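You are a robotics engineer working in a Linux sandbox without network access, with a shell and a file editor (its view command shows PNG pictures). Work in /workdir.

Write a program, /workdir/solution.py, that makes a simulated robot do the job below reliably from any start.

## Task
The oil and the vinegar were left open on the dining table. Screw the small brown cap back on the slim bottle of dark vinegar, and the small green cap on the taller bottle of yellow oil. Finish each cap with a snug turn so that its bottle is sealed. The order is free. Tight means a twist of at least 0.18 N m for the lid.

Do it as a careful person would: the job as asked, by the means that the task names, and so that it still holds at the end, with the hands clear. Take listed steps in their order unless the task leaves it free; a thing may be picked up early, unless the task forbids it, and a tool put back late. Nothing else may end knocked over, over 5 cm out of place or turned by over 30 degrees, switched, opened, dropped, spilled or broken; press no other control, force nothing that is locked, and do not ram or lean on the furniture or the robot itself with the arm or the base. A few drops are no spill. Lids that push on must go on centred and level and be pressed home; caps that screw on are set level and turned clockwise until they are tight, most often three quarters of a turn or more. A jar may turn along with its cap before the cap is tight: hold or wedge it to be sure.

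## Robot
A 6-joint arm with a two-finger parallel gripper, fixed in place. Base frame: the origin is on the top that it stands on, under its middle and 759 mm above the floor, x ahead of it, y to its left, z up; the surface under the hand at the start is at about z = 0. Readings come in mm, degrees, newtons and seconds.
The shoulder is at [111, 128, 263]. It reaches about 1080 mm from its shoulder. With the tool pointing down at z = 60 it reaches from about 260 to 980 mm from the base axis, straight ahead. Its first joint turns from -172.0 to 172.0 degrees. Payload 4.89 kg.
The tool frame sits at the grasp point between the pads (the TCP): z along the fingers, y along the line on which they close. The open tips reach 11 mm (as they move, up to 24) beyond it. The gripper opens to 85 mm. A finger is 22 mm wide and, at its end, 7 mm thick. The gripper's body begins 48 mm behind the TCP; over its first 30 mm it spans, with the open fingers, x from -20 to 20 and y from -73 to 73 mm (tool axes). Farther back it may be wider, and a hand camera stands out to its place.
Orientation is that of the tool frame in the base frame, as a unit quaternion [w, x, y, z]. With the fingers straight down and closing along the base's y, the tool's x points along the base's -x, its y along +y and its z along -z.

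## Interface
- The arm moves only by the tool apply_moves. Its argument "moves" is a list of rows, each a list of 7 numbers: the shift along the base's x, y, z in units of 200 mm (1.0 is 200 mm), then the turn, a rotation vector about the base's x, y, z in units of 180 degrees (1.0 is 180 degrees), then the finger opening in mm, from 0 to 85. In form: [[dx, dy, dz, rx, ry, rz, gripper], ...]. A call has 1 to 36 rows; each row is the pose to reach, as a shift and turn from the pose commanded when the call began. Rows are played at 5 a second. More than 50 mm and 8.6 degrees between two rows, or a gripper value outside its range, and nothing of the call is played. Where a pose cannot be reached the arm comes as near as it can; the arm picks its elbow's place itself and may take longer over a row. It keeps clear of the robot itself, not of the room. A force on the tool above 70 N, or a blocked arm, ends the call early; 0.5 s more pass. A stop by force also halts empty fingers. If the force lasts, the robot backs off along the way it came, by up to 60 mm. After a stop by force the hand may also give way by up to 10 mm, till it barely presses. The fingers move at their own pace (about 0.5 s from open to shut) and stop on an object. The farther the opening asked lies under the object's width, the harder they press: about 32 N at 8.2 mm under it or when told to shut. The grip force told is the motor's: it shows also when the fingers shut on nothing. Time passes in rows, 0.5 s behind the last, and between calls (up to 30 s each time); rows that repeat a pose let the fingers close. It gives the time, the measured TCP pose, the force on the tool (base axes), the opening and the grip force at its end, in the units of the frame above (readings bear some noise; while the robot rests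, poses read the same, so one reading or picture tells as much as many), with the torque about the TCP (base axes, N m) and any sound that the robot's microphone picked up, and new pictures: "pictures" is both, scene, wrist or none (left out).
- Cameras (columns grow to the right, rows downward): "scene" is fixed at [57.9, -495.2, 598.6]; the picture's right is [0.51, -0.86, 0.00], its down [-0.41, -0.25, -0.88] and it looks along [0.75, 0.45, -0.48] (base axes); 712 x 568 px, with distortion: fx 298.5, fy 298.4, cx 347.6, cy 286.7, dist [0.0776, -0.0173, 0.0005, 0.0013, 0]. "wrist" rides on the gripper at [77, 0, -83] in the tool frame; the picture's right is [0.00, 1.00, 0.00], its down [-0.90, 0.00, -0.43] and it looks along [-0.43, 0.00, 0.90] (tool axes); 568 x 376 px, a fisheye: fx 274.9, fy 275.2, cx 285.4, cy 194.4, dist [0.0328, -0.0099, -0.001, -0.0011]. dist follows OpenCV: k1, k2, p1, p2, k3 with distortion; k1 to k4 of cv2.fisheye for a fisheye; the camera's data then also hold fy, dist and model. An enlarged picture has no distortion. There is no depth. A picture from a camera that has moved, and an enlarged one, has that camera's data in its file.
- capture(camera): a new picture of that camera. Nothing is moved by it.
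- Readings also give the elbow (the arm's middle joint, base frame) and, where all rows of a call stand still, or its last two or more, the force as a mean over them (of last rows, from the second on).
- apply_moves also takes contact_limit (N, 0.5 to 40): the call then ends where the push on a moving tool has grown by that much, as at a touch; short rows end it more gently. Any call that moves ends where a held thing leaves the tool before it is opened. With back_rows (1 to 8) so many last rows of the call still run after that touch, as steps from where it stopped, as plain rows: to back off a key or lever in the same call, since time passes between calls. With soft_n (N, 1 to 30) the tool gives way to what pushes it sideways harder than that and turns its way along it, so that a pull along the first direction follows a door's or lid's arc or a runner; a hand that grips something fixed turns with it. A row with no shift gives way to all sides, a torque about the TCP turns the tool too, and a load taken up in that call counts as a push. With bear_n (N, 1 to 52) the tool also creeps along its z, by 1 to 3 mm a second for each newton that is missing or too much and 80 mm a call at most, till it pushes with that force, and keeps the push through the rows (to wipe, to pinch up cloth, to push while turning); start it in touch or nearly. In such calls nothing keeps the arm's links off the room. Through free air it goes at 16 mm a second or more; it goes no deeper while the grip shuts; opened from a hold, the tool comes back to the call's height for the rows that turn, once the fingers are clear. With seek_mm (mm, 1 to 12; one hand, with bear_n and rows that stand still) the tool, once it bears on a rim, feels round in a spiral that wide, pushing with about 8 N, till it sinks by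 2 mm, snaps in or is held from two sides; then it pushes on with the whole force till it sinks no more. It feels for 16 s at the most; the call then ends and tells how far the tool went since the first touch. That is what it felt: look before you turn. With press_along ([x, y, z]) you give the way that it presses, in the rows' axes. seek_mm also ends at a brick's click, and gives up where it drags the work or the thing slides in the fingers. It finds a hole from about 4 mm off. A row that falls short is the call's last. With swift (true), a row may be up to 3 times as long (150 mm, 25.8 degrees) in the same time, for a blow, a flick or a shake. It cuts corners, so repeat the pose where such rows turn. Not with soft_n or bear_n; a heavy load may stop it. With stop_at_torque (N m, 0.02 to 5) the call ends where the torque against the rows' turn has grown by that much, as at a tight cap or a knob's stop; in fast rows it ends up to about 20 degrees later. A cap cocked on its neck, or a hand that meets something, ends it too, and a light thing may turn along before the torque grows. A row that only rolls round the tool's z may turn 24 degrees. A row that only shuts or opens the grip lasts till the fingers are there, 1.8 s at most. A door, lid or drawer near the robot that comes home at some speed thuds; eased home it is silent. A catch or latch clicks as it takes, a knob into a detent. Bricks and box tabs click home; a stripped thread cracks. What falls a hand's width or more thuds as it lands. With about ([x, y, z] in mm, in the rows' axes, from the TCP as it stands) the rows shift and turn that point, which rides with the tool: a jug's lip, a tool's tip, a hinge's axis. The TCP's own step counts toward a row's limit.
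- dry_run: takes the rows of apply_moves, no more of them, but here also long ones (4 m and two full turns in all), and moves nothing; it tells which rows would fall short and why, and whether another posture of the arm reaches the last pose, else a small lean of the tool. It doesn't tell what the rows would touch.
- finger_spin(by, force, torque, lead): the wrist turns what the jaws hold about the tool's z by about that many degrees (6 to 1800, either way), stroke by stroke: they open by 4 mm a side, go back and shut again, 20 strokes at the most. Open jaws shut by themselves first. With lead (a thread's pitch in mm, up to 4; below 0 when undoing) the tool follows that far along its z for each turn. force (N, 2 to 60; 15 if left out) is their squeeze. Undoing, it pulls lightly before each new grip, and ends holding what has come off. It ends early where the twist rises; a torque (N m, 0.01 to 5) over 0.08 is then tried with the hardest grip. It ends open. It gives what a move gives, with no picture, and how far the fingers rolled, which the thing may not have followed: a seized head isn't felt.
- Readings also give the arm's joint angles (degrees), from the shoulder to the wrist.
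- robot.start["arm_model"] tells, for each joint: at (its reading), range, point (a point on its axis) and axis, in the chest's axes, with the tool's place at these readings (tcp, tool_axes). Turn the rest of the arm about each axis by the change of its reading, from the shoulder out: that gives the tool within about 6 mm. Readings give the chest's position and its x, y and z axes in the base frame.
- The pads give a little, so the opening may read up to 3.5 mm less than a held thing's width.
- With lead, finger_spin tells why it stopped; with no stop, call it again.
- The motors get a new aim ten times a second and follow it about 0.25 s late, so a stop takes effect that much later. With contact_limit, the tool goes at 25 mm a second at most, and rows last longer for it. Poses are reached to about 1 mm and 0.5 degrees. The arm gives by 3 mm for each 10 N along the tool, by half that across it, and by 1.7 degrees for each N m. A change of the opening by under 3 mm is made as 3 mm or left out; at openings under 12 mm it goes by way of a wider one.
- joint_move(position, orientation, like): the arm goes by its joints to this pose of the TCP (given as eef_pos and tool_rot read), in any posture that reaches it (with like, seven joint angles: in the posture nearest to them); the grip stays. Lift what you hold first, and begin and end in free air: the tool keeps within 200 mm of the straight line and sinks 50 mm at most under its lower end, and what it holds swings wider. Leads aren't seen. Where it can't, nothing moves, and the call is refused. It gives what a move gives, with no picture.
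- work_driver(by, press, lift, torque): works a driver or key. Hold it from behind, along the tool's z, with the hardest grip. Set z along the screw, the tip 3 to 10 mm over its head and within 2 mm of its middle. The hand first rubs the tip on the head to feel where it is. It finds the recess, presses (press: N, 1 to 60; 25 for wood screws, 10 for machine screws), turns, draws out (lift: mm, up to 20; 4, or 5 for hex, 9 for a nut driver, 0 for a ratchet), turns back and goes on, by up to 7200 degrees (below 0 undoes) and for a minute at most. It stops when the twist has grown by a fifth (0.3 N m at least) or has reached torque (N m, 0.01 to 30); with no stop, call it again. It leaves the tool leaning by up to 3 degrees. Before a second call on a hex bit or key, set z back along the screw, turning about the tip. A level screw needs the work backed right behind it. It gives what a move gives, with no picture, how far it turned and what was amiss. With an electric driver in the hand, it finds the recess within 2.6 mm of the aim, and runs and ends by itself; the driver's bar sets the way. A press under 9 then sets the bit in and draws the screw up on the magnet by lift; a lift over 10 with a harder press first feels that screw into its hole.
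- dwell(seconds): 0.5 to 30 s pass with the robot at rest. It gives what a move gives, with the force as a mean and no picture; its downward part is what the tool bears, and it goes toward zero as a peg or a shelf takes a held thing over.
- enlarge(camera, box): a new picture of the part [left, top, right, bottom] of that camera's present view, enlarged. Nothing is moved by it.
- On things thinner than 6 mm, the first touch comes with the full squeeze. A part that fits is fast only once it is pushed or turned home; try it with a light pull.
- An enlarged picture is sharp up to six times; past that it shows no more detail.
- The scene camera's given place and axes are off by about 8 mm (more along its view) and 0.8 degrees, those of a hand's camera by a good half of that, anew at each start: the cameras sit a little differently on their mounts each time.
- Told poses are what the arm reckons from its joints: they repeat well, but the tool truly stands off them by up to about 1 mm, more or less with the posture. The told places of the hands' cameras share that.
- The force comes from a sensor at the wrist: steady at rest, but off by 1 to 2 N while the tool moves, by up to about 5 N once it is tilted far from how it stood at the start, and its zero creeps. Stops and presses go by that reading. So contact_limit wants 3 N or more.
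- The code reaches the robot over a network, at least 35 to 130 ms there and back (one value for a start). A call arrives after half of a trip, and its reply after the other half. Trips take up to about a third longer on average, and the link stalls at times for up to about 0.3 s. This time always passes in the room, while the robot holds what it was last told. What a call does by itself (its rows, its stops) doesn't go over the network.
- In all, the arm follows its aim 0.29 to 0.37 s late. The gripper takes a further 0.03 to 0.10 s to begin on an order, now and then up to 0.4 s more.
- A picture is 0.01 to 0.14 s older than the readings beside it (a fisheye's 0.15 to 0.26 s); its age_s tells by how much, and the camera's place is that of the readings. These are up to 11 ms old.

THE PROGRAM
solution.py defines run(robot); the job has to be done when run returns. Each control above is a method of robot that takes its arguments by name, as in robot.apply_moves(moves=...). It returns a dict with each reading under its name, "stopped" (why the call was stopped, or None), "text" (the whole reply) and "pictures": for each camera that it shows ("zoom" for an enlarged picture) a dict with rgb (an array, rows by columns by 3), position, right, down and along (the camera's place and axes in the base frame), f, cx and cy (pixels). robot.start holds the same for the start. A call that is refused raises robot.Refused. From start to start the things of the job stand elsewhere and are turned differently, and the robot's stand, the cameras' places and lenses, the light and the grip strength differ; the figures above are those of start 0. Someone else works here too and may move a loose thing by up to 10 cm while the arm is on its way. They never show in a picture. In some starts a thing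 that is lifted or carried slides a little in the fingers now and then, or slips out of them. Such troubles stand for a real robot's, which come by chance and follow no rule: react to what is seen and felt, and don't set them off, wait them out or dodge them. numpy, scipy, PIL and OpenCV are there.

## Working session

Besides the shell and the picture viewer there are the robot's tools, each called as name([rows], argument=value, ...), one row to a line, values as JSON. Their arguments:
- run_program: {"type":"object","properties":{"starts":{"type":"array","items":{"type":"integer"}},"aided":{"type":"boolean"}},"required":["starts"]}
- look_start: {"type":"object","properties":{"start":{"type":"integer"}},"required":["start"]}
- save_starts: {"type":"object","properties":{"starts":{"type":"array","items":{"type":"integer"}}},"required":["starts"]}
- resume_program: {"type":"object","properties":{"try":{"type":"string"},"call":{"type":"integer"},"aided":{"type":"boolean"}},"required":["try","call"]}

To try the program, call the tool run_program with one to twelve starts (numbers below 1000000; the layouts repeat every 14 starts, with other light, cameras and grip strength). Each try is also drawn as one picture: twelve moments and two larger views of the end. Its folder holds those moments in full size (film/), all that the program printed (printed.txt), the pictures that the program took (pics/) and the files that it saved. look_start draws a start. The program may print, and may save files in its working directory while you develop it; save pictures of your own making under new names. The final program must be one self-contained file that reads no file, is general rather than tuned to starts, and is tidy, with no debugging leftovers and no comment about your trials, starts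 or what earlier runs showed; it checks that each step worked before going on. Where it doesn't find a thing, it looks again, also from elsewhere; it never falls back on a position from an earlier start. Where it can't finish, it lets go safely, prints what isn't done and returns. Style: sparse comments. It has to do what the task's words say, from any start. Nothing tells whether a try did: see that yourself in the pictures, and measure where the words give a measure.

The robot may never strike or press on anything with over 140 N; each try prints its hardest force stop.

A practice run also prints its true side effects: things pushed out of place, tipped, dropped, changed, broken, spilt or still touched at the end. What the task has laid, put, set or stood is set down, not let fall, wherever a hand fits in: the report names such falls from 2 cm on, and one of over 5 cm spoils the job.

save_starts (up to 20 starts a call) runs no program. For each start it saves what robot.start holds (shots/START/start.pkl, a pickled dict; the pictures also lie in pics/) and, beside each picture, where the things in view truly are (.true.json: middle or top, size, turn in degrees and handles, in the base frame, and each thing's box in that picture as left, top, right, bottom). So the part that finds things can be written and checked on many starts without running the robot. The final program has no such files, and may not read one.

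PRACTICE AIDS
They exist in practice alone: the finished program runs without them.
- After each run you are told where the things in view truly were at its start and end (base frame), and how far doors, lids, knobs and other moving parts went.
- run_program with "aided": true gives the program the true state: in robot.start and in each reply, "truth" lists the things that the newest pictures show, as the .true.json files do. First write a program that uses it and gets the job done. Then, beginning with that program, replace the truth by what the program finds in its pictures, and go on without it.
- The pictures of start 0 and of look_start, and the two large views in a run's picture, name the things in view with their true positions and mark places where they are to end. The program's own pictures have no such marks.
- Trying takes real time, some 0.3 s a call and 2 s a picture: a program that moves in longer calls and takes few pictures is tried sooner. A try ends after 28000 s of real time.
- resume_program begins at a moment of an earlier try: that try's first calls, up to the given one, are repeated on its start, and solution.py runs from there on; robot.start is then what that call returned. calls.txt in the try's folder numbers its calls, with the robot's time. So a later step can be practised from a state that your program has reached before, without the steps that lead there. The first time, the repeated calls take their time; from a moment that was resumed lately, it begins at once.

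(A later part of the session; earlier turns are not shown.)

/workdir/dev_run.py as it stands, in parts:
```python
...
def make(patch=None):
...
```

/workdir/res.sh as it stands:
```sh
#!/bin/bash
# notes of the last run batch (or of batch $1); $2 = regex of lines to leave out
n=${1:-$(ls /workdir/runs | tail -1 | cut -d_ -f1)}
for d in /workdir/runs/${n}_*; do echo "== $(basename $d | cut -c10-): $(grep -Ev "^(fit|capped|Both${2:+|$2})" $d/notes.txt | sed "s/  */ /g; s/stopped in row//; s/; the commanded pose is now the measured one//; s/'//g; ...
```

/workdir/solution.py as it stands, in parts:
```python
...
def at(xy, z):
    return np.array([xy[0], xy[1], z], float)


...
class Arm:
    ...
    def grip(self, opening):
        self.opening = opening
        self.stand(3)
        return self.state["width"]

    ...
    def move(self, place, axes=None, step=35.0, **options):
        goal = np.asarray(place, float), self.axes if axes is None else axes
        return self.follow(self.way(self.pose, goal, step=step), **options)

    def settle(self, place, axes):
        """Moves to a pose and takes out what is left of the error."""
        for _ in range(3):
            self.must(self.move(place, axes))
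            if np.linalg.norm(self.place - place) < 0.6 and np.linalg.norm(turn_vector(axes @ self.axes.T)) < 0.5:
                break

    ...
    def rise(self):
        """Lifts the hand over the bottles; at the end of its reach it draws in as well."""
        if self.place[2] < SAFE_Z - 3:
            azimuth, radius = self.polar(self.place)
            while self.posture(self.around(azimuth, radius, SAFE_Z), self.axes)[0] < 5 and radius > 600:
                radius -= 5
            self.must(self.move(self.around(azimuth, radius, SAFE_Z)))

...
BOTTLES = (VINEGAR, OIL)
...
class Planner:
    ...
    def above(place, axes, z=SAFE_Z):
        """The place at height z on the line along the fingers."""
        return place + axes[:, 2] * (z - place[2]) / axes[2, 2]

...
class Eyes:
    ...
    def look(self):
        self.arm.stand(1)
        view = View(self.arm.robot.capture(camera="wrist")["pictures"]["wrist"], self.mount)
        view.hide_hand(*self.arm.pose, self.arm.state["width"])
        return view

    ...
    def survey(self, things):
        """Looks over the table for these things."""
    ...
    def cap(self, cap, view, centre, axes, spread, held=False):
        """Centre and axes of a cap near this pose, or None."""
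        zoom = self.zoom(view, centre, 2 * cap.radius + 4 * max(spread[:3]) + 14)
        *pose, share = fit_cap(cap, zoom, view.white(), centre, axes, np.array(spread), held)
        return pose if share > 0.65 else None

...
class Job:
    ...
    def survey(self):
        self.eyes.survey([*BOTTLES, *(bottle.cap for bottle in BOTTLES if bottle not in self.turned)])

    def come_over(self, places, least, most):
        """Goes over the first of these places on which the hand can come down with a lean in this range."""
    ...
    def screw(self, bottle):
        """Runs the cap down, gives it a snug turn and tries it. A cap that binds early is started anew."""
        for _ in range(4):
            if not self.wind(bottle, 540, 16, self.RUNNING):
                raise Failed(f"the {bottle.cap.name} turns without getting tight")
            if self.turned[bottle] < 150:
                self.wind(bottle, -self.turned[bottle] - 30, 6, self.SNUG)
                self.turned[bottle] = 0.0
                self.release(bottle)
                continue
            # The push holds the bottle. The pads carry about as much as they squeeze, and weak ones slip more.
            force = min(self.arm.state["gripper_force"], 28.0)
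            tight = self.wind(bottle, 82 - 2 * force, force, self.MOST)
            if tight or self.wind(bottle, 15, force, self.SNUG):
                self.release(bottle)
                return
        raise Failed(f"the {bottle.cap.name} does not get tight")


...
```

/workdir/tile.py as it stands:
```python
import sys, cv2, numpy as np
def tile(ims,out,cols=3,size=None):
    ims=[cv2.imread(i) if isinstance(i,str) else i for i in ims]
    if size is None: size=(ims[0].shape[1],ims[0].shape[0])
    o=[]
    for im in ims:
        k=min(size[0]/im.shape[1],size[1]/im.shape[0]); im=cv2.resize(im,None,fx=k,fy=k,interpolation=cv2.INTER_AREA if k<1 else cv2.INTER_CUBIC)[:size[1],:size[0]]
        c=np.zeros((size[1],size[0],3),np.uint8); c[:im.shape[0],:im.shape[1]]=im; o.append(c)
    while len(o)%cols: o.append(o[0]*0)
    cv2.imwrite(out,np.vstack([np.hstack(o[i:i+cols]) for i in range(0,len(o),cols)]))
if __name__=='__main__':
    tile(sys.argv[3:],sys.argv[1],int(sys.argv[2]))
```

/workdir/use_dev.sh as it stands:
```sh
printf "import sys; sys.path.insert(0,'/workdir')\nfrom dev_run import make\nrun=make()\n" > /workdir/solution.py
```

```bash
cd /workdir && grep -n -A32 "green z271" runs/025_start60/log.txt | cut -c1-220; cat dev_common.py
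```

```text
88:seat 12.2 2.5 green z271 t0
89-3      t=135.5 p=820,-450.3,287.7 yaw=140.2 tl=19.7 F=0.97,-0.12,0.03 M=-0.04,0.1,-0.01 w=49.1 vege [821.0, -451.0, 137.0] y175.0 t0 | lid [821.0, -451.0, 271.0] y136.0 t0 | lid [589.0, -206.0, 228.0] y-130.0 t0 
90-12     t=138.8 p=820,-450.6,282.5 yaw=-154.4 tl=9.2 F=0,-0.6,0.3 M=0.05,0,-0.01 w=49.1 vege [821.0, -451.0, 137.0] y175.0 t0 | lid [821.0, -451.0, 271.0] y136.0 t0 | lid [589.0, -206.0, 228.0] y-130.0 t0 
91-2      t=139.9 p=820,-450.7,287.4 yaw=-154.5 tl=9.2 F=0.1,-0.6,-0.1 M=0.07,0.01,-0.02 w=49.1 vege [821.0, -451.0, 137.0] y175.0 t0 | lid [821.0, -451.0, 271.0] y136.0 t0 | lid [589.0, -206.0, 228.0] y-130.0 t0 
92-3      t=142.2 p=820.1,-451,287.6 yaw=-154.5 tl=9.2 F=0.92,-1,0.06 M=0.06,0.09,-0.01 w=36.4 vege [821.0, -451.0, 137.0] y175.0 t0 | lid [821.0, -450.0, 271.0] y136.0 t0 | lid [589.0, -206.0, 228.0] y-130.0 t0 
93-6bsp   t=144.1 p=820.2,-452,287.4 yaw=-154.5 tl=9.2 F=0.69,-1.35,13.78 M=0.08,0.09,-0.01 w=36.4 vege [821.0, -451.0, 137.0] y175.0 t0 | lid [821.0, -451.0, 270.0] y136.0 t0 | lid [589.0, -206.0, 228.0] y-130.0 t0 
94-18bsps t=150.6 p=820.8,-450.1,286.7 yaw=101.0 tl=9.5 F=-0.2,-1.2,1.5 M=0.06,0.01,0 w=36.4 vege [821.0, -451.0, 137.0] y174.0 t0 | lid [821.0, -451.0, 269.0] y32.0 t0 | lid [589.0, -206.0, 228.0] y-130.0 t0 stopped in 
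95-rose 0.1 105 true 103 b-1
96-8bsp   t=152.9 p=820.9,-450.1,286.6 yaw=101.6 tl=9.5 F=0.26,-0.69,2.33 M=-0.07,0.01,0.02 w=36.4 vege [821.0, -451.0, 137.0] y175.0 t0 | lid [821.0, -451.0, 269.0] y32.0 t0 | lid [589.0, -206.0, 228.0] y-130.0 t0 
97-3      t=154.5 p=821,-450.1,286.7 yaw=101.6 tl=9.5 F=0.54,0.39,0.17 M=-0.05,0.07,0.01 w=49.1 vege [822.0, -451.0, 137.0] y175.0 t0 | lid [822.0, -451.0, 269.0] y32.0 t0 | lid [589.0, -206.0, 228.0] y-130.0 t0 
98-4      t=156.2 p=819.6,-451.1,285.8 yaw=85.7 tl=8.9 F=0.3,0,-0.4 M=-0.01,0.06,0.03 w=49.1 vege [822.0, -451.0, 137.0] y175.0 t0 | lid [822.0, -451.0, 269.0] y32.0 t0 | lid [589.0, -206.0, 228.0] y-130.0 t0 
99-2      t=157.3 p=820.4,-450.3,286.2 yaw=85.7 tl=9.4 F=-0.2,0.4,0 M=-0.05,-0.03,0.02 w=49.1 vege [822.0, -451.0, 137.0] y175.0 t0 | lid [822.0, -451.0, 269.0] y32.0 t0 | lid [589.0, -206.0, 228.0] y-130.0 t0 
100-2      t=158.4 p=820.2,-450.5,286.2 yaw=85.7 tl=8.9 F=-0.2,0.3,-0.5 M=-0.04,-0.03,0.03 w=49.1 vege [822.0, -451.0, 137.0] y175.0 t0 | lid [822.0, -451.0, 269.0] y32.0 t0 | lid [589.0, -206.0, 228.0] y-130.0 t0 
101-3      t=159.9 p=820.4,-450.3,286.1 yaw=85.7 tl=8.9 F=0.71,-0.05,0.21 M=-0.05,0.02,0 w=36.4 vege [821.0, -451.0, 137.0] y175.0 t0 | lid [821.0, -451.0, 269.0] y32.0 t0 | lid [589.0, -206.0, 228.0] y-130.0 t0 
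102-6bsp   t=161.9 p=820.8,-450.7,286 yaw=85.7 tl=8.9 F=1.27,0.39,4.95 M=-0.01,0.01,-0.02 w=36.4 vege [821.0, -451.0, 137.0] y175.0 t0 | lid [821.0, -451.0, 269.0] y32.0 t0 | lid [589.0, -206.0, 228.0] y-130.0 t0 
103-18bsps t=166.2 p=820.3,-451.4,286.9 yaw=-164.5 tl=8.8 F=0.6,0.1,6.1 M=0.03,0.11,-0.02 w=36.4 vege [821.0, -451.0, 137.0] y175.0 t0 | lid [821.0, -451.0, 271.0] y142.0 t0 | lid [589.0, -206.0, 228.0] y-130.0 t0 
104-8bsp   t=168.5 p=820.3,-451.4,286.9 yaw=-164.5 tl=8.8 F=0.81,-0.35,2.87 M=0.01,0.1,-0.02 w=36.4 vege [821.0, -451.0, 137.0] y175.0 t0 | lid [821.0, -451.0, 271.0] y142.0 t0 | lid [589.0, -206.0, 228.0] y-130.0 t0 
105-3      t=170.1 p=820.4,-451.5,286 yaw=-164.5 tl=8.8 F=0.35,-0.66,0.63 M=0.09,0.07,0.01 w=49.1 vege [821.0, -451.0, 137.0] y175.0 t0 | lid [821.0, -451.0, 271.0] y142.0 t0 | lid [589.0, -206.0, 228.0] y-130.0 t0 
106-16     t=174.2 p=820.8,-450.6,287.7 yaw=90.5 tl=8.7 F=0.5,-0.1,0.5 M=0.02,0.06,0 w=49.1 vege [821.0, -451.0, 137.0] y175.0 t0 | lid [821.0, -451.0, 271.0] y142.0 t0 | lid [589.0, -206.0, 228.0] y-130.0 t0 
107-2      t=175.3 p=819.8,-450.5,287.6 yaw=90.7 tl=9.1 F=0,1,0.2 M=-0.15,-0.01,0.02 w=49.1 vege [821.0, -451.0, 137.0] y175.0 t0 | lid [821.0, -451.0, 271.0] y142.0 t0 | lid [589.0, -206.0, 228.0] y-130.0 t0 
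108-3      t=176.8 p=819.9,-451.1,287.7 yaw=90.7 tl=9.1 F=0.29,0.78,0.78 M=0.01,-0.08,0.02 w=36.4 vege [821.0, -452.0, 137.0] y175.0 t0 | lid [820.0, -452.0, 271.0] y143.0 t0 | lid [589.0, -206.0, 228.0] y-130.0 t0 
109-6bsp   t=178.7 p=820.3,-450.6,287.6 yaw=90.7 tl=9.1 F=0.67,0.82,4.98 M=0.04,-0.01,0.03 w=36.4 vege [821.0, -451.0, 137.0] y175.0 t0 | lid [820.0, -452.0, 271.0] y143.0 t0 | lid [589.0, -206.0, 228.0] y-130.0 t0 
110-5bsps  t=180.6 p=820.4,-450.7,287.6 yaw=115.3 tl=9.0 F=0.8,1.6,5.6 M=-0.14,0.07,-0.01 w=36.4 vege [821.0, -451.0, 137.0] y175.0 t0 | lid [821.0, -452.0, 271.0] y168.0 t0 | lid [589.0, -206.0, 228.0] y-130.0 t0 
111-8bsp   t=182.9 p=820.4,-450.6,287.7 yaw=115.4 tl=8.8 F=1.04,0.6,3.08 M=-0.1,0.07,-0.01 w=36.4 vege [821.0, -451.0, 137.0] y175.0 t0 | lid [821.0, -451.0, 271.0] y168.0 t0 | lid [589.0, -206.0, 228.0] y-130.0 t0 
112-3      t=184.4 p=820.3,-450.7,287.1 yaw=115.4 tl=8.8 F=0.17,0.23,1.07 M=-0.02,0.02,0.01 w=49.1 vege [821.0, -451.0, 137.0] y175.0 t0 | lid [821.0, -451.0, 271.0] y168.0 t0 | lid [589.0, -206.0, 228.0] y-130.0 t0 
113-14     t=188.1 p=820.5,-450.3,288 yaw=-154.3 tl=9.2 F=-0.2,-0.3,0.8 M=0.04,-0.01,-0.02 w=49.1 vege [821.0, -451.0, 137.0] y175.0 t0 | lid [821.0, -451.0, 271.0] y168.0 t0 | lid [589.0, -206.0, 228.0] y-130.0 t0 
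114-2      t=189.2 p=820.3,-451.1,287 yaw=-154.7 tl=9.0 F=-0.6,0.6,-0.1 M=-0.09,-0.08,-0.04 w=49.1 vege [821.0, -451.0, 137.0] y175.0 t0 | lid [821.0, -451.0, 271.0] y168.0 t0 | lid [589.0, -206.0, 228.0] y-130.0 t0 
115-2      t=190.4 p=819.6,-450.2,287.9 yaw=-154.3 tl=8.8 F=0,-0.1,0.6 M=0.01,0.02,-0.02 w=49.1 vege [821.0, -451.0, 137.0] y175.0 t0 | lid [821.0, -451.0, 271.0] y168.0 t0 | lid [589.0, -206.0, 228.0] y-130.0 t0 
116-3      t=191.9 p=819.7,-450.6,288 yaw=-154.3 tl=8.8 F=0.18,-1.19,0.9 M=0.05,-0.04,-0.03 w=36.4 vege [821.0, -451.0, 137.0] y175.0 t0 | lid [821.0, -450.0, 271.0] y167.0 t1 | lid [589.0, -206.0, 228.0] y-130.0 t0 
117-6bsp   t=193.8 p=820.2,-451.9,287.9 yaw=-154.2 tl=9.0 F=0.2,-1.64,13.43 M=0.1,0.1,-0.03 w=36.4 vege [821.0, -451.0, 137.0] y175.0 t0 | lid [821.0, -451.0, 271.0] y167.0 t1 | lid [589.0, -206.0, 228.0] y-130.0 t0 
118-18bsps t=201.4 p=821.1,-450.6,286.8 yaw=95.8 tl=8.7 F=-1.6,-0.3,14.9 M=-0.06,0,0.03 w=36.4 vege [821.0, -451.0, 137.0] y175.0 t0 | lid [821.0, -451.0, 269.0] y57.0 t0 | lid [589.0, -206.0, 228.0] y-130.0 t0 
119-8bsp   t=203.7 p=821.1,-450.8,286.9 yaw=95.8 tl=8.7 F=0.34,-0.22,4.5 M=0.07,-0.03,0.01 w=36.4 vege [821.0, -451.0, 137.0] y175.0 t0 | lid [822.0, -451.0, 269.0] y57.0 t0 | lid [589.0, -206.0, 228.0] y-130.0 t0 
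120-3      t=205.2 p=821.1,-450.8,286.9 yaw=95.8 tl=8.7 F=0.23,-0.51,0.73 M=0.09,0.04,0 w=49.6 vege [821.0, -451.0, 137.0] y175.0 t0 | lid [821.0, -451.0, 269.0] y57.0 t0 | lid [589.0, -206.0, 228.0] y-130.0 t0 
import sys, pickle, glob
def load(*names):
    ns={}
    src=''.join(open(f).read() for f in sorted(glob.glob('/workdir/src/*.py')) if not names or any(n in f for n in names))
    import types
    m=types.ModuleType('sol'); sys.modules['sol']=m
    exec(compile(src,'sol','exec'),m.__dict__)
    return {k:v for k,v in m.__dict__.items() if not k.startswith('__')}
import numpy as np
from lib0 import show
def truth(r,T):
    for t in r.get('truth',[]):
        n={'condiment bottle':'vinegar','vegetable oil bottle':'oil'}.get(t['name'])
        if t['name']=='lid': n='green' if max(t['size'])>35 else 'brown'
        if n: T[n]=t
    return T
```

run_program(starts=[100,101])

```text
start 100: the program ran to its end; ended at 341 s after 266 calls; force stops 0; side effects: none; picture: runs/026_start100/film.png
truly, at the start (base frame, mm): condiment bottle middle [640.0, -96.0, 117.0], turned 118.0 degrees; vegetable oil bottle middle [854.0, -62.0, 137.0], turned 90.0 degrees
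truly, at the end (base frame, mm): condiment bottle middle [639.0, -98.0, 117.0], turned 107.0 degrees; vegetable oil bottle middle [853.0, -63.0, 137.0], turned 88.0 degrees; lid middle [853.0, -63.0, 268.0], turned -82.0 degrees; lid middle [639.0, -98.0, 228.0], turned -33.0 degrees; tuesday evening lid middle [864.0, 96.0, 19.0], turned to -0.0 degrees (shut 0.0, open 85.0); wednesday evening lid middle [832.0, 96.0, 19.0], turned to -0.0 degrees (shut 0.0, open 85.0); monday evening lid middle [896.0, 96.0, 19.0], turned to -0.0 degrees (shut 0.0, open 85.0); thursday evening lid middle [800.0, 96.0, 19.0], turned to -0.0 degrees (shut 0.0, open 85.0); friday evening lid middle [768.0, 96.0, 19.0], turned to -0.0 degrees (shut 0.0, open 85.0); saturday evening lid middle [736.0, 96.0, 19.0], turned to -0.0 degrees (shut 0.0, open 85.0); tuesday morning lid middle [864.0, 143.0, 19.0], turned to -0.0 degrees (shut 0.0, open 85.0); wednesday morning lid middle [832.0, 143.0, 19.0], turned to -0.0 degrees (shut 0.0, open 85.0); monday morning lid middle [896.0, 143.0, 19.0], turned to -0.0 degrees (shut 0.0, open 85.0); weekly pill box middle [800.0, 120.0, 9.0], turned 180.0 degrees; thursday morning lid middle [800.0, 143.0, 19.0], turned to -0.0 degrees (shut 0.0, open 85.0); sunday evening lid middle [704.0, 96.0, 19.0], turned to -0.0 degrees (shut 0.0, open 85.0)
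truly, parts that move: wednesday evening lid turns from 0 (shut) to 85 (open) degrees: -0 at the start, -0 to -0 on the way, -0 at the end; thursday evening lid turns from 0 (shut) to 85 (open) degrees: -0 at the start, -0 to -0 on the way, -0 at the end; tuesday evening lid turns from 0 (shut) to 85 (open) degrees: -0 at the start, -0 to -0 on the way, -0 at the end; friday evening lid turns from 0 (shut) to 85 (open) degrees: -0 at the start, -0 to -0 on the way, -0 at the end; monday evening lid turns from 0 (shut) to 85 (open) degrees: -0 at the start, -0 to -0 on the way, -0 at the end; saturday evening lid turns from 0 (shut) to 85 (open) degrees: -0 at the start, -0 to -0 on the way, -0 at the end; sunday evening lid turns from 0 (shut) to 85 (open) degrees: -0 at the start, -0 to -0 on the way, -0 at the end; sunday morning lid turns from 0 (shut) to 85 (open) degrees: -0 at the start, -0 to -0 on the way, -0 at the end
Trouble: stopped in row 8: the held thing left the tool; the commanded pose is now the measured one.
Trouble: stopped in row 6: the held thing left the tool; the commanded pose is now the measured one.
Trouble: stopped in row 4: the held thing left the tool; the commanded pose is now the measured one.
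Trouble: stopped in row 10: the held thing left the tool; the commanded pose is now the measured one.
Both bottles are sealed.

start 101: the program ran to its end; ended at 196 s after 132 calls; force stops 0; side effects: none; picture: runs/026_start101/film.png
truly, at the start (base frame, mm): condiment bottle middle [550.0, -334.0, 117.0], turned 93.0 degrees; vegetable oil bottle middle [890.0, -150.0, 137.0], turned 63.0 degrees
truly, at the end (base frame, mm): condiment bottle middle [548.0, -332.0, 117.0], turned 81.0 degrees; vegetable oil bottle middle [890.0, -150.0, 137.0], turned 63.0 degrees; lid middle [890.0, -150.0, 268.0], turned -43.0 degrees; monday evening lid middle [896.0, 96.0, 19.0], turned to -0.0 degrees (shut 0.0, open 85.0); tuesday evening lid middle [864.0, 96.0, 19.0], turned to -0.0 degrees (shut 0.0, open 85.0); lid middle [548.0, -332.0, 228.0], turned 155.0 degrees; wednesday evening lid middle [832.0, 96.0, 19.0], turned to -0.0 degrees (shut 0.0, open 85.0); thursday evening lid middle [800.0, 96.0, 19.0], turned to -0.0 degrees (shut 0.0, open 85.0); friday evening lid middle [768.0, 96.0, 19.0], turned to -0.0 degrees (shut 0.0, open 85.0); saturday evening lid middle [736.0, 96.0, 19.0], turned to -0.0 degrees (shut 0.0, open 85.0); monday morning lid middle [896.0, 143.0, 19.0], turned to -0.0 degrees (shut 0.0, open 85.0); tuesday morning lid middle [864.0, 143.0, 19.0], turned to -0.0 degrees (shut 0.0, open 85.0); medicine saucer middle [1030.0, 100.0, 9.0], turned 180.0 degrees; weekly pill box middle [800.0, 120.0, 9.0], turned 180.0 degrees; wednesday morning lid middle [832.0, 143.0, 19.0], turned to -0.0 degrees (shut 0.0, open 85.0); thursday morning lid middle [800.0, 143.0, 19.0], turned to -0.0 degrees (shut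 0.0, open 85.0)
truly, parts that move: sunday evening lid turns from 0 (shut) to 85 (open) degrees: -0 at the start, -0 to -0 on the way, -0 at the end; saturday evening lid turns from 0 (shut) to 85 (open) degrees: -0 at the start, -0 to -0 on the way, -0 at the end; friday evening lid turns from 0 (shut) to 85 (open) degrees: -0 at the start, -0 to -0 on the way, -0 at the end; sunday morning lid turns from 0 (shut) to 85 (open) degrees: -0 at the start, -0 to -0 on the way, -0 at the end; thursday evening lid turns from 0 (shut) to 85 (open) degrees: -0 at the start, -0 to -0 on the way, -0 at the end; monday evening lid turns from 0 (shut) to 85 (open) degrees: -0 at the start, -0 to -0 on the way, -0 at the end; tuesday evening lid turns from 0 (shut) to 85 (open) degrees: -0 at the start, -0 to -0 on the way, -0 at the end; wednesday evening lid turns from 0 (shut) to 85 (open) degrees: -0 at the start, -0 to -0 on the way, -0 at the end
Both bottles are sealed.
```

```bash
cd /workdir && cp solution.py fallback_v1.py && ls runs/026_start100 runs/026_start100/pics | head -80; cat runs/026_start100/calls.txt | cut -c1-170 | sed -n 20,150p
```

```text
runs/026_start100:
calls.txt
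film
film.png
pics
printed.txt
solution.py

runs/026_start100/pics:
000_scene.json
000_scene.png
000_wrist.json
000_wrist.png
004_wrist.json
004_wrist.png
009_wrist.json
009_wrist.png
014_wrist.json
014_wrist.png
018_wrist.json
018_wrist.png
023_wrist.json
023_wrist.png
028_wrist.json
028_wrist.png
031_wrist.json
031_wrist.png
032_zoom.json
032_zoom.png
046_wrist.json
046_wrist.png
051_wrist.json
051_wrist.png
055_wrist.json
055_wrist.png
060_wrist.json
060_wrist.png
065_wrist.json
065_wrist.png
069_wrist.json
069_wrist.png
073_wrist.json
073_wrist.png
074_zoom.json
074_zoom.png
087_wrist.json
087_wrist.png
092_wrist.json
092_wrist.png
097_wrist.json
097_wrist.png
101_wrist.json
101_wrist.png
106_wrist.json
106_wrist.png
111_wrist.json
111_wrist.png
114_wrist.json
114_wrist.png
115_zoom.json
115_zoom.png
130_wrist.json
130_wrist.png
134_wrist.json
134_wrist.png
139_wrist.json
139_wrist.png
143_wrist.json
143_wrist.png
148_wrist.json
148_wrist.png
152_wrist.json
152_wrist.png
155_wrist.json
155_wrist.png
156_zoom.json
156_zoom.png
167_wrist.json
167_wrist.png
171_wrist.json
20 26.5 s capture
21 26.9 s dry_run
22 28.6 s apply_moves
23 29.7 s apply_moves
24 29.7 s capture
25 32.0 s apply_moves
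26 33.0 s apply_moves
27 33.0 s capture
28 33.1 s enlarge
29 34.8 s apply_moves
30 36.9 s apply_moves
31 38.4 s apply_moves
32 40.4 s apply_moves
33 41.9 s apply_moves
34 43.2 s apply_moves
35 44.3 s apply_moves
36 44.4 s dry_run
37 47.3 s apply_moves
38 48.3 s apply_moves
39 48.3 s capture
40 48.5 s dry_run
41 52.0 s apply_moves
42 52.9 s apply_moves
43 53.0 s capture
44 53.1 s dry_run
45 56.6 s apply_moves
46 57.5 s apply_moves
47 57.6 s capture
48 57.7 s dry_run
49 61.2 s apply_moves
50 62.1 s apply_moves
51 62.2 s capture
52 63.7 s dry_run
53 67.0 s apply_moves
54 67.9 s apply_moves
55 68.0 s capture
56 68.3 s dry_run
57 69.8 s apply_moves
58 70.9 s apply_moves
59 71.0 s capture
60 73.3 s apply_moves
61 74.2 s apply_moves
62 74.2 s capture
63 74.4 s enlarge
64 76.0 s apply_moves
65 78.1 s apply_moves
66 79.6 s apply_moves
67 81.3 s apply_moves
68 82.8 s apply_moves
69 84.1 s apply_moves
70 85.7 s apply_moves
71 85.7 s dry_run
72 88.6 s apply_moves
73 89.5 s apply_moves
74 89.6 s capture
75 89.7 s dry_run
76 93.2 s apply_moves
77 94.2 s apply_moves
78 94.2 s capture
79 94.3 s dry_run
80 97.9 s apply_moves
81 98.8 s apply_moves
82 98.8 s capture
83 99.0 s dry_run
84 102.5 s apply_moves
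85 103.4 s apply_moves
86 103.5 s capture
87 104.9 s dry_run
88 108.2 s apply_moves
89 109.1 s apply_moves
90 109.2 s capture
91 109.8 s dry_run
92 111.3 s apply_moves
93 112.3 s apply_moves
94 112.4 s capture
95 114.7 s apply_moves
96 115.7 s apply_moves
97 115.9 s capture
98 116.0 s enlarge
99 117.7 s apply_moves
100 119.8 s apply_moves
101 121.5 s apply_moves
102 124.2 s apply_moves
103 124.3 s dry_run
104 125.6 s apply_moves
105 127.1 s apply_moves
106 128.4 s apply_moves
107 128.5 s dry_run
108 130.6 s apply_moves
109 131.5 s apply_moves
110 131.6 s capture
111 131.7 s dry_run
112 135.2 s apply_moves
113 136.2 s apply_moves
114 136.2 s capture
115 136.4 s dry_run
116 139.9 s apply_moves
117 140.8 s apply_moves
118 140.8 s capture
119 141.0 s dry_run
120 144.5 s apply_moves
121 145.4 s apply_moves
122 145.5 s capture
123 146.8 s dry_run
124 150.1 s apply_moves
125 151.0 s apply_moves
126 151.1 s capture
127 151.4 s dry_run
128 152.9 s apply_moves
129 154.0 s apply_moves
130 154.1 s capture
131 156.4 s apply_moves
132 157.3 s apply_moves
133 157.4 s capture
134 157.5 s enlarge
135 159.1 s apply_moves
136 161.2 s apply_moves
137 162.7 s apply_moves
138 165.2 s apply_moves
139 166.8 s apply_moves
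140 166.9 s dry_run
141 169.6 s apply_moves
142 170.5 s apply_moves
143 170.6 s capture
144 170.7 s dry_run
145 174.2 s apply_moves
146 175.1 s apply_moves
147 175.2 s capture
148 175.3 s dry_run
149 178.8 s apply_moves
150 179.8 s apply_moves
```

View /workdir/runs/026_start100/film.png

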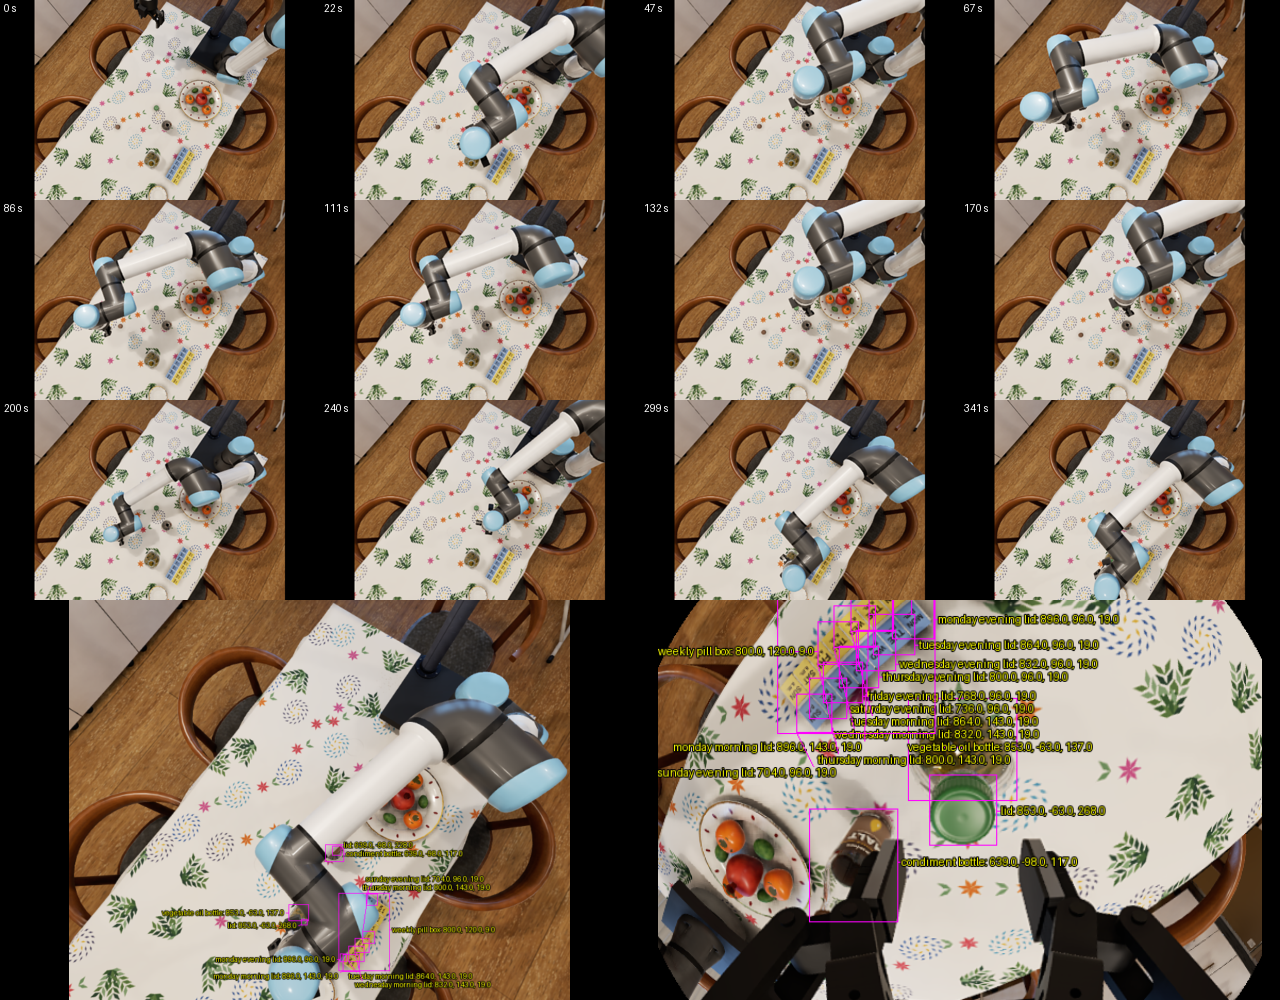

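```bash
cd /workdir && bash use_dev.sh
```

```text
(no output)
```

run_program(starts=[100], aided=true)

```text
start 100: the program ran to its end; ended at 183 s after 129 calls; force stops 0; side effects: none; picture: runs/027_start100/film.png
truly, at the start (base frame, mm): condiment bottle middle [640.0, -96.0, 117.0], turned 118.0 degrees; vegetable oil bottle middle [854.0, -62.0, 137.0], turned 90.0 degrees
truly, at the end (base frame, mm): condiment bottle middle [639.0, -95.0, 117.0], turned 106.0 degrees; vegetable oil bottle middle [854.0, -62.0, 137.0], turned 92.0 degrees
truly, parts that move: sunday evening lid turns from 0 (shut) to 85 (open) degrees: -0 at the start, -0 to -0 on the way, -0 at the end; saturday evening lid turns from 0 (shut) to 85 (open) degrees: -0 at the start, -0 to -0 on the way, -0 at the end; friday evening lid turns from 0 (shut) to 85 (open) degrees: -0 at the start, -0 to -0 on the way, -0 at the end; sunday morning lid turns from 0 (shut) to 85 (open) degrees: -0 at the start, -0 to -0 on the way, -0 at the end; thursday evening lid turns from 0 (shut) to 85 (open) degrees: -0 at the start, -0 to -0 on the way, -0 at the end; saturday morning lid turns from 0 (shut) to 85 (open) degrees: -0 at the start, -0 to -0 on the way, -0 at the end; wednesday evening lid turns from 0 (shut) to 85 (open) degrees: -0 at the start, -0 to -0 on the way, -0 at the end; friday morning lid turns from 0 (shut) to 85 (open) degrees: -0 at the start, -0 to -0 on the way, -0 at the end
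Both bottles are sealed.
```

```bash
cd /workdir && bash res.sh 027 xxxx 1200; sed -n 10,26p runs/027_start100/log.txt | cut -c1-200; python - <<'E'
import cv2,sys
from tile import tile
d='runs/026_start100/pics/'
import glob
z=sorted(glob.glob(d+'*_zoom.png'))[:6]; print(z)
ims=[cv2.imread(f) for f in z]
tile(ims,'v/a.png',3,(380,380))
E
```

```text
== 100: grip 38.4 5 |held [ 1.3 0.7 17.6] 1.5 0 true [ 2. -0.1 17.5] t0|pecks 0 [ 0.1 -0.2 -11.9] |seat 12.3 0.5 brown z231 t0|rose 0.1 258 true 251 b-6|firm 28 283 10.5 true 269 b-12|rose 0.21 284 true 269 b-13|done true 270 b-12|grip 39 5 |held [ 1.5 0.7 18.2] 1 0 true [ 2. 0.5 17.8] t0|pecks 0 [ 0.1 -0.3 -11.1] |seat 11.7 0.4 green z271 t0|rose 0.1 253 true 255 b3|rose 0.42 269 true 271 b2|firm 28 269 11.9 true 271 b2|done true 271 b2|END {vinegar: (117, 0), oil: (137, 0), green: (268, 0), brown: (228, 0)}|
1      t=26.6 p=763.5,-336.4,430 yaw=144.3 tl=0.3 F=-0.42,0.32,0.25 M=-0.03,-0.1,0 w=54.0  
5      t=28.7 p=808.4,-354.1,334.7 yaw=145.5 tl=5.1 F=-0.1,-0.2,0.2 M=0.01,-0.02,0.01 w=54.0  
1      t=29.8 p=808.3,-354.1,334.7 yaw=145.5 tl=5.1 F=-0.27,-0.06,0.49 M=0.02,-0.05,0.01 w=54.0  
7      t=32.1 p=822,-363,140.1 yaw=145.5 tl=5.1 F=-0.3,-0.1,0.6 M=0,-0.04,0.01 w=54.0  
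1      t=33.1 p=822,-362.9,140.2 yaw=145.5 tl=5.1 F=-0.3,-0.09,0.63 M=0.02,-0.04,0.01 w=54.0  
fit 0.99 
4      t=34.9 p=827.7,-368.6,54.7 yaw=145.5 tl=5.1 F=-0.3,0.6,0.7 M=-0.09,-0.03,0 w=54.0  
7c     t=37.1 p=830.7,-369.4,28.3 yaw=145.1 tl=5.0 F=-0.5,0.2,0.1 M=-0.03,-0.07,0.01 w=54.0  
3      t=38.6 p=830.7,-369.4,28.4 yaw=145.1 tl=5.0 F=-0.47,0.2,0.74 M=0.02,-0.05,0.02 w=31.7  
grip 38.4 5 
10     t=41.3 p=807.3,-354.2,334.5 yaw=145.1 tl=5.0 F=-0.1,0.4,0 M=-0.05,-0.02,-0.01 w=31.7 lid [807.0, -354.0, 315.0] y180.0 t0 
11     t=44.3 p=642.4,-97.1,335.3 yaw=157.4 tl=5.1 F=0.1,-0.3,0.3 M=0.05,0.01,0.01 w=30.8 cond [640.0, -96.0, 117.0] y118.0 t0 | lid [642.0, -97.0, 318.0] y-175.0 t0 
1      t=45.2 p=642.6,-97.2,335.3 yaw=157.2 tl=5.1 F=0.14,-0.33,0.35 M=0.05,0.03,0.01 w=30.8 cond [640.0, -96.0, 117.0] y118.0 t0 | lid [642.0, -97.0, 318.0] y-175.0 t0 
2      t=46.8 p=640.5,-96,310.6 yaw=157.9 tl=5.0 F=0.1,0,0.7 M=0,0.03,0.01 w=30.8 cond [640.0, -96.0, 117.0] y118.0 t0 | lid [640.0, -96.0, 293.0] y-175.0 t0 
1      t=47.7 p=640.5,-96,310.6 yaw=157.9 tl=5.0 F=-0.1,-0.18,0.51 M=0.03,0,0.01 w=30.8 cond [640.0, -96.0, 117.0] y118.0 t0 | lid [640.0, -96.0, 293.0] y-175.0 t0 
fit 1.0 
held [ 1.3  0.7 17.6] 1.5 0.0 true [ 2.  -0.1 17.5] t0
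['runs/026_start100/pics/032_zoom.png', 'runs/026_start100/pics/074_zoom.png', 'runs/026_start100/pics/115_zoom.png', 'runs/026_start100/pics/156_zoom.png', 'runs/026_start100/pics/193_zoom.png', 'runs/026_start100/pics/204_zoom.png']
```

View /workdir/v/a.png

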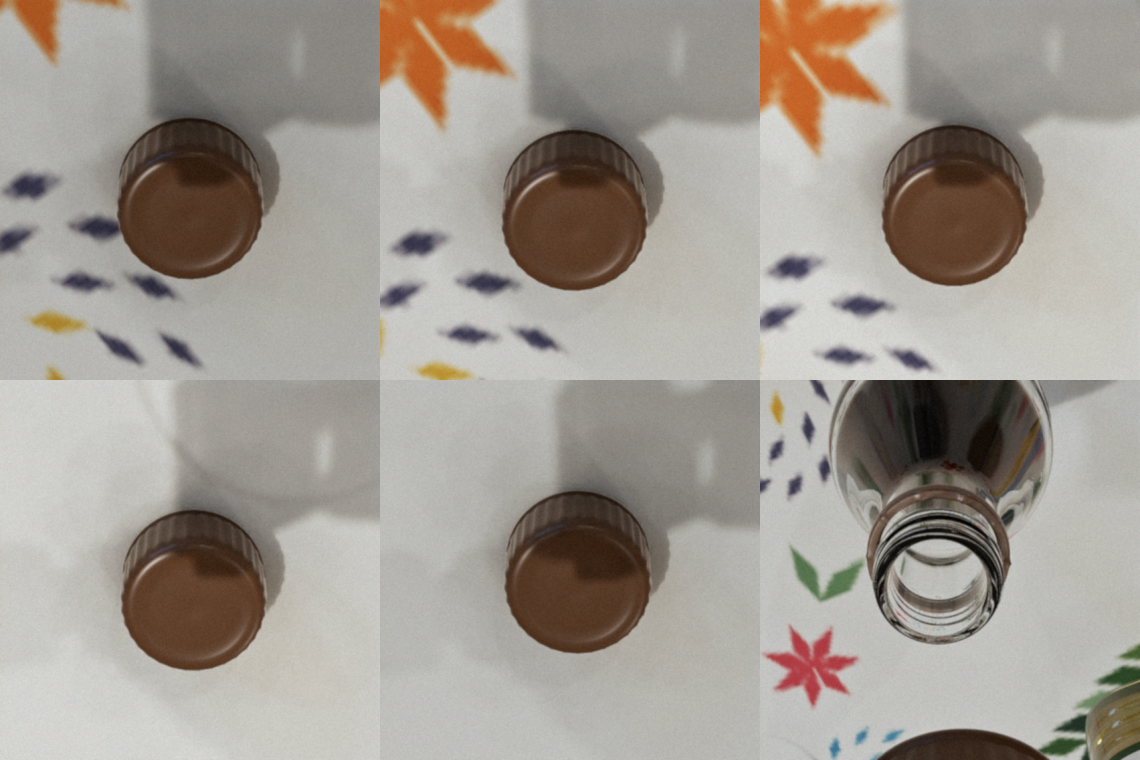

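```bash
cd /workdir && cat > exp_slip.py <<'E'
# how does a carried cap move in the fingers, by depth and force of the grip?
import sys; sys.path.insert(0,'/workdir')
from dev_run import *
def patch(job,T):
    import sol
    arm,eyes,pl=job.arm,job.eyes,job.planner
    job.survey(); sol.note=lambda *a:None
    out=open('slip.txt','w')
    for k in range(12):
        b=sol.BOTTLES[k%2]; cap=b.cap; n=cap.name.split()[0]
        mode=('shut','light','deep')[(k//2)%3]
        c=np.array(T[n]['centre'],float) if n in T else sol.at(eyes.places[cap],9)
        if n in T and (T[n]['tilt']>20 or c[2]>12): continue
        place=sol.at(c,25.0 if mode=='deep' else 27.5); arm.opening=2*cap.radius+22
        try:
            arm.rise(); place,axes=job.come_over([place],0,10)
            arm.move(pl.above(place,axes,140),axes); eyes.look(); place=sol.at(T[n]['centre'],place[2])
            arm.settle(pl.above(place,axes,55),axes); arm.move(place,axes,step=5,contact_limit=5)
        except sol.Failed as e: print(n,'no pick',e,file=out); continue
        arm.grip(2*cap.radius-3.5 if mode=='light' else 0); t0=arm.state['clock']; f=arm.state['gripper_force']
        def rel(): return ((np.array(T[n]['centre'])-arm.place)@arm.axes).round(0).astype(int).tolist(),int(T[n]['tilt'])
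        seq=[rel()]; lost=None
        for z in (335,120,335,120,335,120):
            if not arm.move(pl.above(place,axes,z),axes): lost=arm.state['clock']-t0; break
            seq.append(rel())
        print(n,mode,round(f),'LOST %.1f'%lost if lost else 'kept',' '.join(f'{p[0]},{p[2]}/{t}' for p,t in seq),file=out); out.flush()
        if not lost:
            arm.move(pl.above(place,axes,50),axes); arm.move(sol.at(place,16),axes,step=4,contact_limit=4)
        arm.grip(2*cap.radius+22); arm.move(pl.above(place,axes),axes); eyes.look()
run=make(patch)
E
cp exp_slip.py solution.py
```

```text
(no output)
```

run_program(starts=[100,34,37,39], aided=true)

```text
start 100: the program ran to its end; ended at 392 s after 245 calls; force stops 0; side effects: none; picture: runs/028_start100/film.png
truly, at the start (base frame, mm): condiment bottle middle [640.0, -96.0, 117.0], turned 118.0 degrees; vegetable oil bottle middle [854.0, -62.0, 137.0], turned 90.0 degrees
truly, at the end (base frame, mm): condiment bottle middle [640.0, -96.0, 117.0], turned 118.0 degrees; vegetable oil bottle middle [854.0, -62.0, 137.0], turned 90.0 degrees
truly, parts that move: sunday evening lid turns from 0 (shut) to 85 (open) degrees: -0 at the start, -0 to -0 on the way, -0 at the end; saturday evening lid turns from 0 (shut) to 85 (open) degrees: -0 at the start, -0 to -0 on the way, -0 at the end; friday evening lid turns from 0 (shut) to 85 (open) degrees: -0 at the start, -0 to -0 on the way, -0 at the end; sunday morning lid turns from 0 (shut) to 85 (open) degrees: -0 at the start, -0 to -0 on the way, -0 at the end; thursday evening lid turns from 0 (shut) to 85 (open) degrees: -0 at the start, -0 to -0 on the way, -0 at the end; wednesday evening lid turns from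 0 (shut) to 85 (open) degrees: -0 at the start, -0 to -0 on the way, -0 at the end; tuesday evening lid turns from 0 (shut) to 85 (open) degrees: -0 at the start, -0 to -0 on the way, -0 at the end; monday evening lid turns from 0 (shut) to 85 (open) degrees: -0 at the start, -0 to -0 on the way, -0 at the end
MOVED brown [813.0, -359.0, 316.0] [848.0, -379.0, 13.0] 17 106.0
MOVED brown [823.0, -362.0, 321.0] [839.0, -373.0, 9.0] 0 165.2
MOVED brown [816.0, -357.0, 317.0] [796.0, -337.0, 9.0] 0 222.9
MOVED brown [796.0, -338.0, 9.0] [814.0, -348.0, 9.0] 0 345.4

start 34: the program ran to its end; ended at 403 s after 243 calls; force stops 0; side effects: none; picture: runs/028_start34/film.png
truly, at the start (base frame, mm): condiment bottle middle [236.0, 790.0, 117.0], turned 171.0 degrees; vegetable oil bottle middle [76.0, 878.0, 137.0], turned 65.0 degrees; persimmon middle [-78.0, 389.0, 31.0], turned -90.0 degrees; pomegranate middle [-10.0, 350.0, 44.0], turned -70.0 degrees
truly, at the end (base frame, mm): condiment bottle middle [236.0, 790.0, 117.0], turned 171.0 degrees; vegetable oil bottle middle [76.0, 878.0, 137.0], turned 65.0 degrees
truly, parts that move: sunday evening lid turns from 0 (shut) to 85 (open) degrees: -0 at the start, -0 to -0 on the way, -0 at the end; saturday evening lid turns from 0 (shut) to 85 (open) degrees: -0 at the start, -0 to -0 on the way, -0 at the end; friday evening lid turns from 0 (shut) to 85 (open) degrees: -0 at the start, -0 to -0 on the way, -0 at the end; sunday morning lid turns from 0 (shut) to 85 (open) degrees: -0 at the start, -0 to -0 on the way, -0 at the end; thursday evening lid turns from 0 (shut) to 85 (open) degrees: -0 at the start, -0 to -0 on the way, -0 at the end; wednesday evening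 lid turns from 0 (shut) to 85 (open) degrees: -0 at the start, -0 to -0 on the way, -0 at the end; tuesday evening lid turns from 0 (shut) to 85 (open) degrees: -0 at the start, -0 to -0 on the way, -0 at the end
MOVED brown [361.0, 804.0, 315.0] [366.0, 823.0, 9.0] 0 41.7
MOVED brown [372.0, 817.0, 102.0] [352.0, 820.0, 9.0] 0 100.8
MOVED brown [377.0, 800.0, 321.0] [358.0, 817.0, 9.0] 0 230.2

start 37: the program ran to its end; ended at 388 s after 241 calls; force stops 0; side effects: none; picture: runs/028_start37/film.png
truly, at the start (base frame, mm): condiment bottle middle [163.0, 859.0, 117.0], turned 80.0 degrees; vegetable oil bottle middle [191.0, 673.0, 137.0], turned -30.0 degrees; pomegranate middle [-10.0, 350.0, 44.0], turned -70.0 degrees; feijoa middle [-10.0, 428.0, 21.0], turned 180.0 degrees; persimmon middle [57.0, 389.0, 30.0], turned -41.0 degrees; persimmon middle [-78.0, 389.0, 31.0], turned -90.0 degrees
truly, at the end (base frame, mm): condiment bottle middle [163.0, 859.0, 117.0], turned 80.0 degrees; vegetable oil bottle middle [191.0, 673.0, 137.0], turned -30.0 degrees
truly, parts that move: sunday evening lid turns from 0 (shut) to 85 (open) degrees: -0 at the start, -0 to -0 on the way, -0 at the end; saturday evening lid turns from 0 (shut) to 85 (open) degrees: -0 at the start, -0 to -0 on the way, -0 at the end; friday evening lid turns from 0 (shut) to 85 (open) degrees: -0 at the start, -0 to -0 on the way, -0 at the end; sunday morning lid turns from 0 (shut) to 85 (open) degrees: -0 at the start, -0 to -0 on the way, -0 at the end; thursday evening lid turns from 0 (shut) to 85 (open) degrees: -0 at the start, -0 to -0 on the way, -0 at the end; saturday morning lid turns from 0 (shut) to 85 (open) degrees: -0 at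 the start, -0 to -0 on the way, -0 at the end; wednesday evening lid turns from 0 (shut) to 85 (open) degrees: -0 at the start, -0 to -0 on the way, -0 at the end; friday morning lid turns from 0 (shut) to 85 (open) degrees: -0 at the start, -0 to -0 on the way, -0 at the end
MOVED brown [369.0, 822.0, 101.0] [365.0, 802.0, 9.0] 0 45.7
MOVED brown [366.0, 794.0, 102.0] [357.0, 847.0, 9.0] 0 107.1
MOVED green [230.0, 514.0, 321.0] [225.0, 532.0, 9.0] 0 133.4

start 39: the program ran to its end; ended at 452 s after 260 calls; force stops 0; side effects: none; picture: runs/028_start39/film.png
truly, at the start (base frame, mm): condiment bottle middle [109.0, 885.0, 117.0], turned -122.0 degrees; vegetable oil bottle middle [60.0, 780.0, 137.0], turned 171.0 degrees
truly, at the end (base frame, mm): condiment bottle middle [109.0, 885.0, 117.0], turned -122.0 degrees; vegetable oil bottle middle [60.0, 780.0, 137.0], turned 171.0 degrees
truly, parts that move: sunday evening lid turns from 0 (shut) to 85 (open) degrees: -0 at the start, -0 to -0 on the way, -0 at the end; saturday evening lid turns from 0 (shut) to 85 (open) degrees: -0 at the start, -0 to -0 on the way, -0 at the end; friday evening lid turns from 0 (shut) to 85 (open) degrees: -0 at the start, -0 to -0 on the way, -0 at the end; sunday morning lid turns from 0 (shut) to 85 (open) degrees: -0 at the start, -0 to -0 on the way, -0 at the end; thursday evening lid turns from 0 (shut) to 85 (open) degrees: -0 at the start, -0 to -0 on the way, -0 at the end
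MOVED brown [356.0, 806.0, 315.0] [370.0, 829.0, 9.0] 0 124.8
MOVED brown [366.0, 822.0, 103.0] [391.0, 876.0, 9.0] 0 187.8
MOVED brown [363.0, 824.0, 318.0] [377.0, 848.0, 9.0] 0 404.3
```

```bash
cd /workdir && for d in runs/028_*; do echo == $d; cat $d/slip.txt; done
```

```text
== runs/028_start100
brown shut 39 LOST 14.3 0,19/0 0,20/0 0,19/0 0,19/0 0,19/1 0,19/0
green shut 38 kept 0,19/0 0,16/0 0,12/0 0,12/0 0,6/1 0,4/1 0,5/1
brown light 18 LOST 3.4 2,19/0 1,19/0
green light 18 kept 0,20/0 0,17/1 -1,18/0 0,18/1 0,14/0 -1,14/0 -1,14/0
brown deep 39 LOST 5.2 1,16/0 1,14/0
green deep 39 kept 0,16/0 0,16/1 0,16/0 0,16/0 -1,16/0 0,16/1 0,16/0
brown shut 39 LOST 4.5 2,18/0 2,18/0
green shut 39 kept 0,19/0 0,18/0 -1,19/0 -1,18/0 0,19/0 0,18/0 -1,19/0
brown light 19 LOST 9.3 0,19/0 0,19/0 0,18/1 0,19/0
green light 18 kept 0,19/0 1,15/0 0,15/0 0,15/0 0,15/0 1,9/0 0,4/0
brown deep 38 LOST 2.5 0,16/0
green deep 39 kept 0,16/0 0,14/0 -1,14/0 0,15/0 0,15/0 0,15/1 0,15/0
== runs/028_start34
brown shut 28 LOST 4.7 2,19/0 2,19/0
green shut 29 kept 0,19/0 0,18/0 0,18/0 -1,15/0 0,6/0 0,7/0 0,7/0
brown light 18 LOST 6.5 2,19/0 2,19/0 2,18/0
green light 19 kept 0,18/0 0,19/0 -1,19/0 0,18/0 0,19/0 0,18/0 0,18/0
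brown deep 29 kept 3,16/0 3,16/0 3,16/1 4,16/0 3,16/0 3,12/0 3,7/4
green deep 28 kept 0,16/0 0,12/0 0,12/1 0,12/1 0,12/0 0,13/0 0,12/1
brown shut 29 LOST 9.0 2,19/0 1,16/1 2,16/1 2,14/2
green shut 29 kept 0,19/0 0,14/1 0,13/0 0,12/1 0,12/0 0,8/1 0,8/1
brown light 17 kept 1,19/0 2,19/0 1,20/0 0,19/0 1,20/0 1,19/0 1,19/1
green light 19 kept 1,18/0 0,18/0 0,18/0 1,18/0 0,18/0 0,18/0 0,18/0
brown deep 29 LOST 6.6 1,16/0 2,14/0 1,14/0
green deep 29 kept 1,16/0 1,16/0 0,14/0 1,14/0 1,9/0 1,3/0 1,3/0
== runs/028_start37
brown shut 31 LOST 11.8 2,18/0 1,18/1 1,18/0 1,18/0 1,18/0
green shut 31 kept 3,19/0 3,19/1 4,19/0 3,17/1 3,17/1 3,16/2 4,16/1
brown light 17 LOST 11.6 2,18/0 1,18/0 2,18/0 1,18/0 2,18/0
green light 18 LOST 8.9 3,18/0 2,18/0 3,18/0 2,13/4
brown deep 31 LOST 2.3 0,17/0
green deep 31 kept 0,16/0 -1,16/0 -1,16/0 -1,16/0 -1,17/0 -1,17/0 -1,16/0
brown shut 31 LOST 11.1 2,19/0 2,19/0 2,19/1 2,18/0 2,19/0
green shut 31 kept 0,18/0 -1,18/0 0,18/0 0,18/0 0,16/0 0,14/0 0,13/0
brown light 17 kept 2,18/0 1,18/0 1,18/0 1,18/0 1,18/0 0,18/0 1,18/0
green light 18 kept 0,18/0 -1,18/0 -1,19/0 -1,19/0 0,18/0 -1,18/0 -1,18/0
brown deep 31 LOST 1.5 1,17/0
green deep 31 kept 0,16/0 -1,15/0 0,15/0 0,10/1 0,7/0 -1,6/1 0,1/0
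== runs/028_start39
brown shut 20 kept 1,18/0 1,18/1 1,18/1 1,18/0 1,18/0 2,18/0 1,18/0
green shut 20 kept 0,19/0 0,19/0 0,19/0 1,19/0 0,19/0 0,18/0 0,18/0
brown light 4 LOST 9.0 2,18/0 2,20/0 2,20/0 2,20/0
green light 4 kept 0,19/0 0,22/0 -1,22/0 0,22/0 0,22/0 0,22/1 -1,22/0
brown deep 20 LOST 7.2 2,16/0 1,17/0 2,17/1
green deep 20 kept 0,16/0 0,15/0 0,16/0 0,15/0 0,15/0 0,15/0 0,16/0
brown shut 20 kept 3,18/0 2,18/1 3,18/1 3,17/1 4,15/3 4,15/3 3,16/3
green shut 20 kept 0,19/0 0,18/1 -1,18/1 0,18/0 -1,19/0 -1,18/0 0,18/0
brown light 5 kept 4,19/0 3,19/0 4,18/0 3,19/0 4,18/0 3,19/0 4,19/0
green light 4 kept -1,18/0 -2,18/0 -2,18/0 -2,17/0 -1,25/0 -1,26/0 -1,26/0
brown deep 20 LOST 13.9 3,16/0 2,17/0 3,16/0 3,17/0 3,16/0 3,17/0
green deep 20 kept -1,17/0 -1,16/1 0,17/1 0,17/1 -1,16/1 -1,17/1 -1,17/0
```

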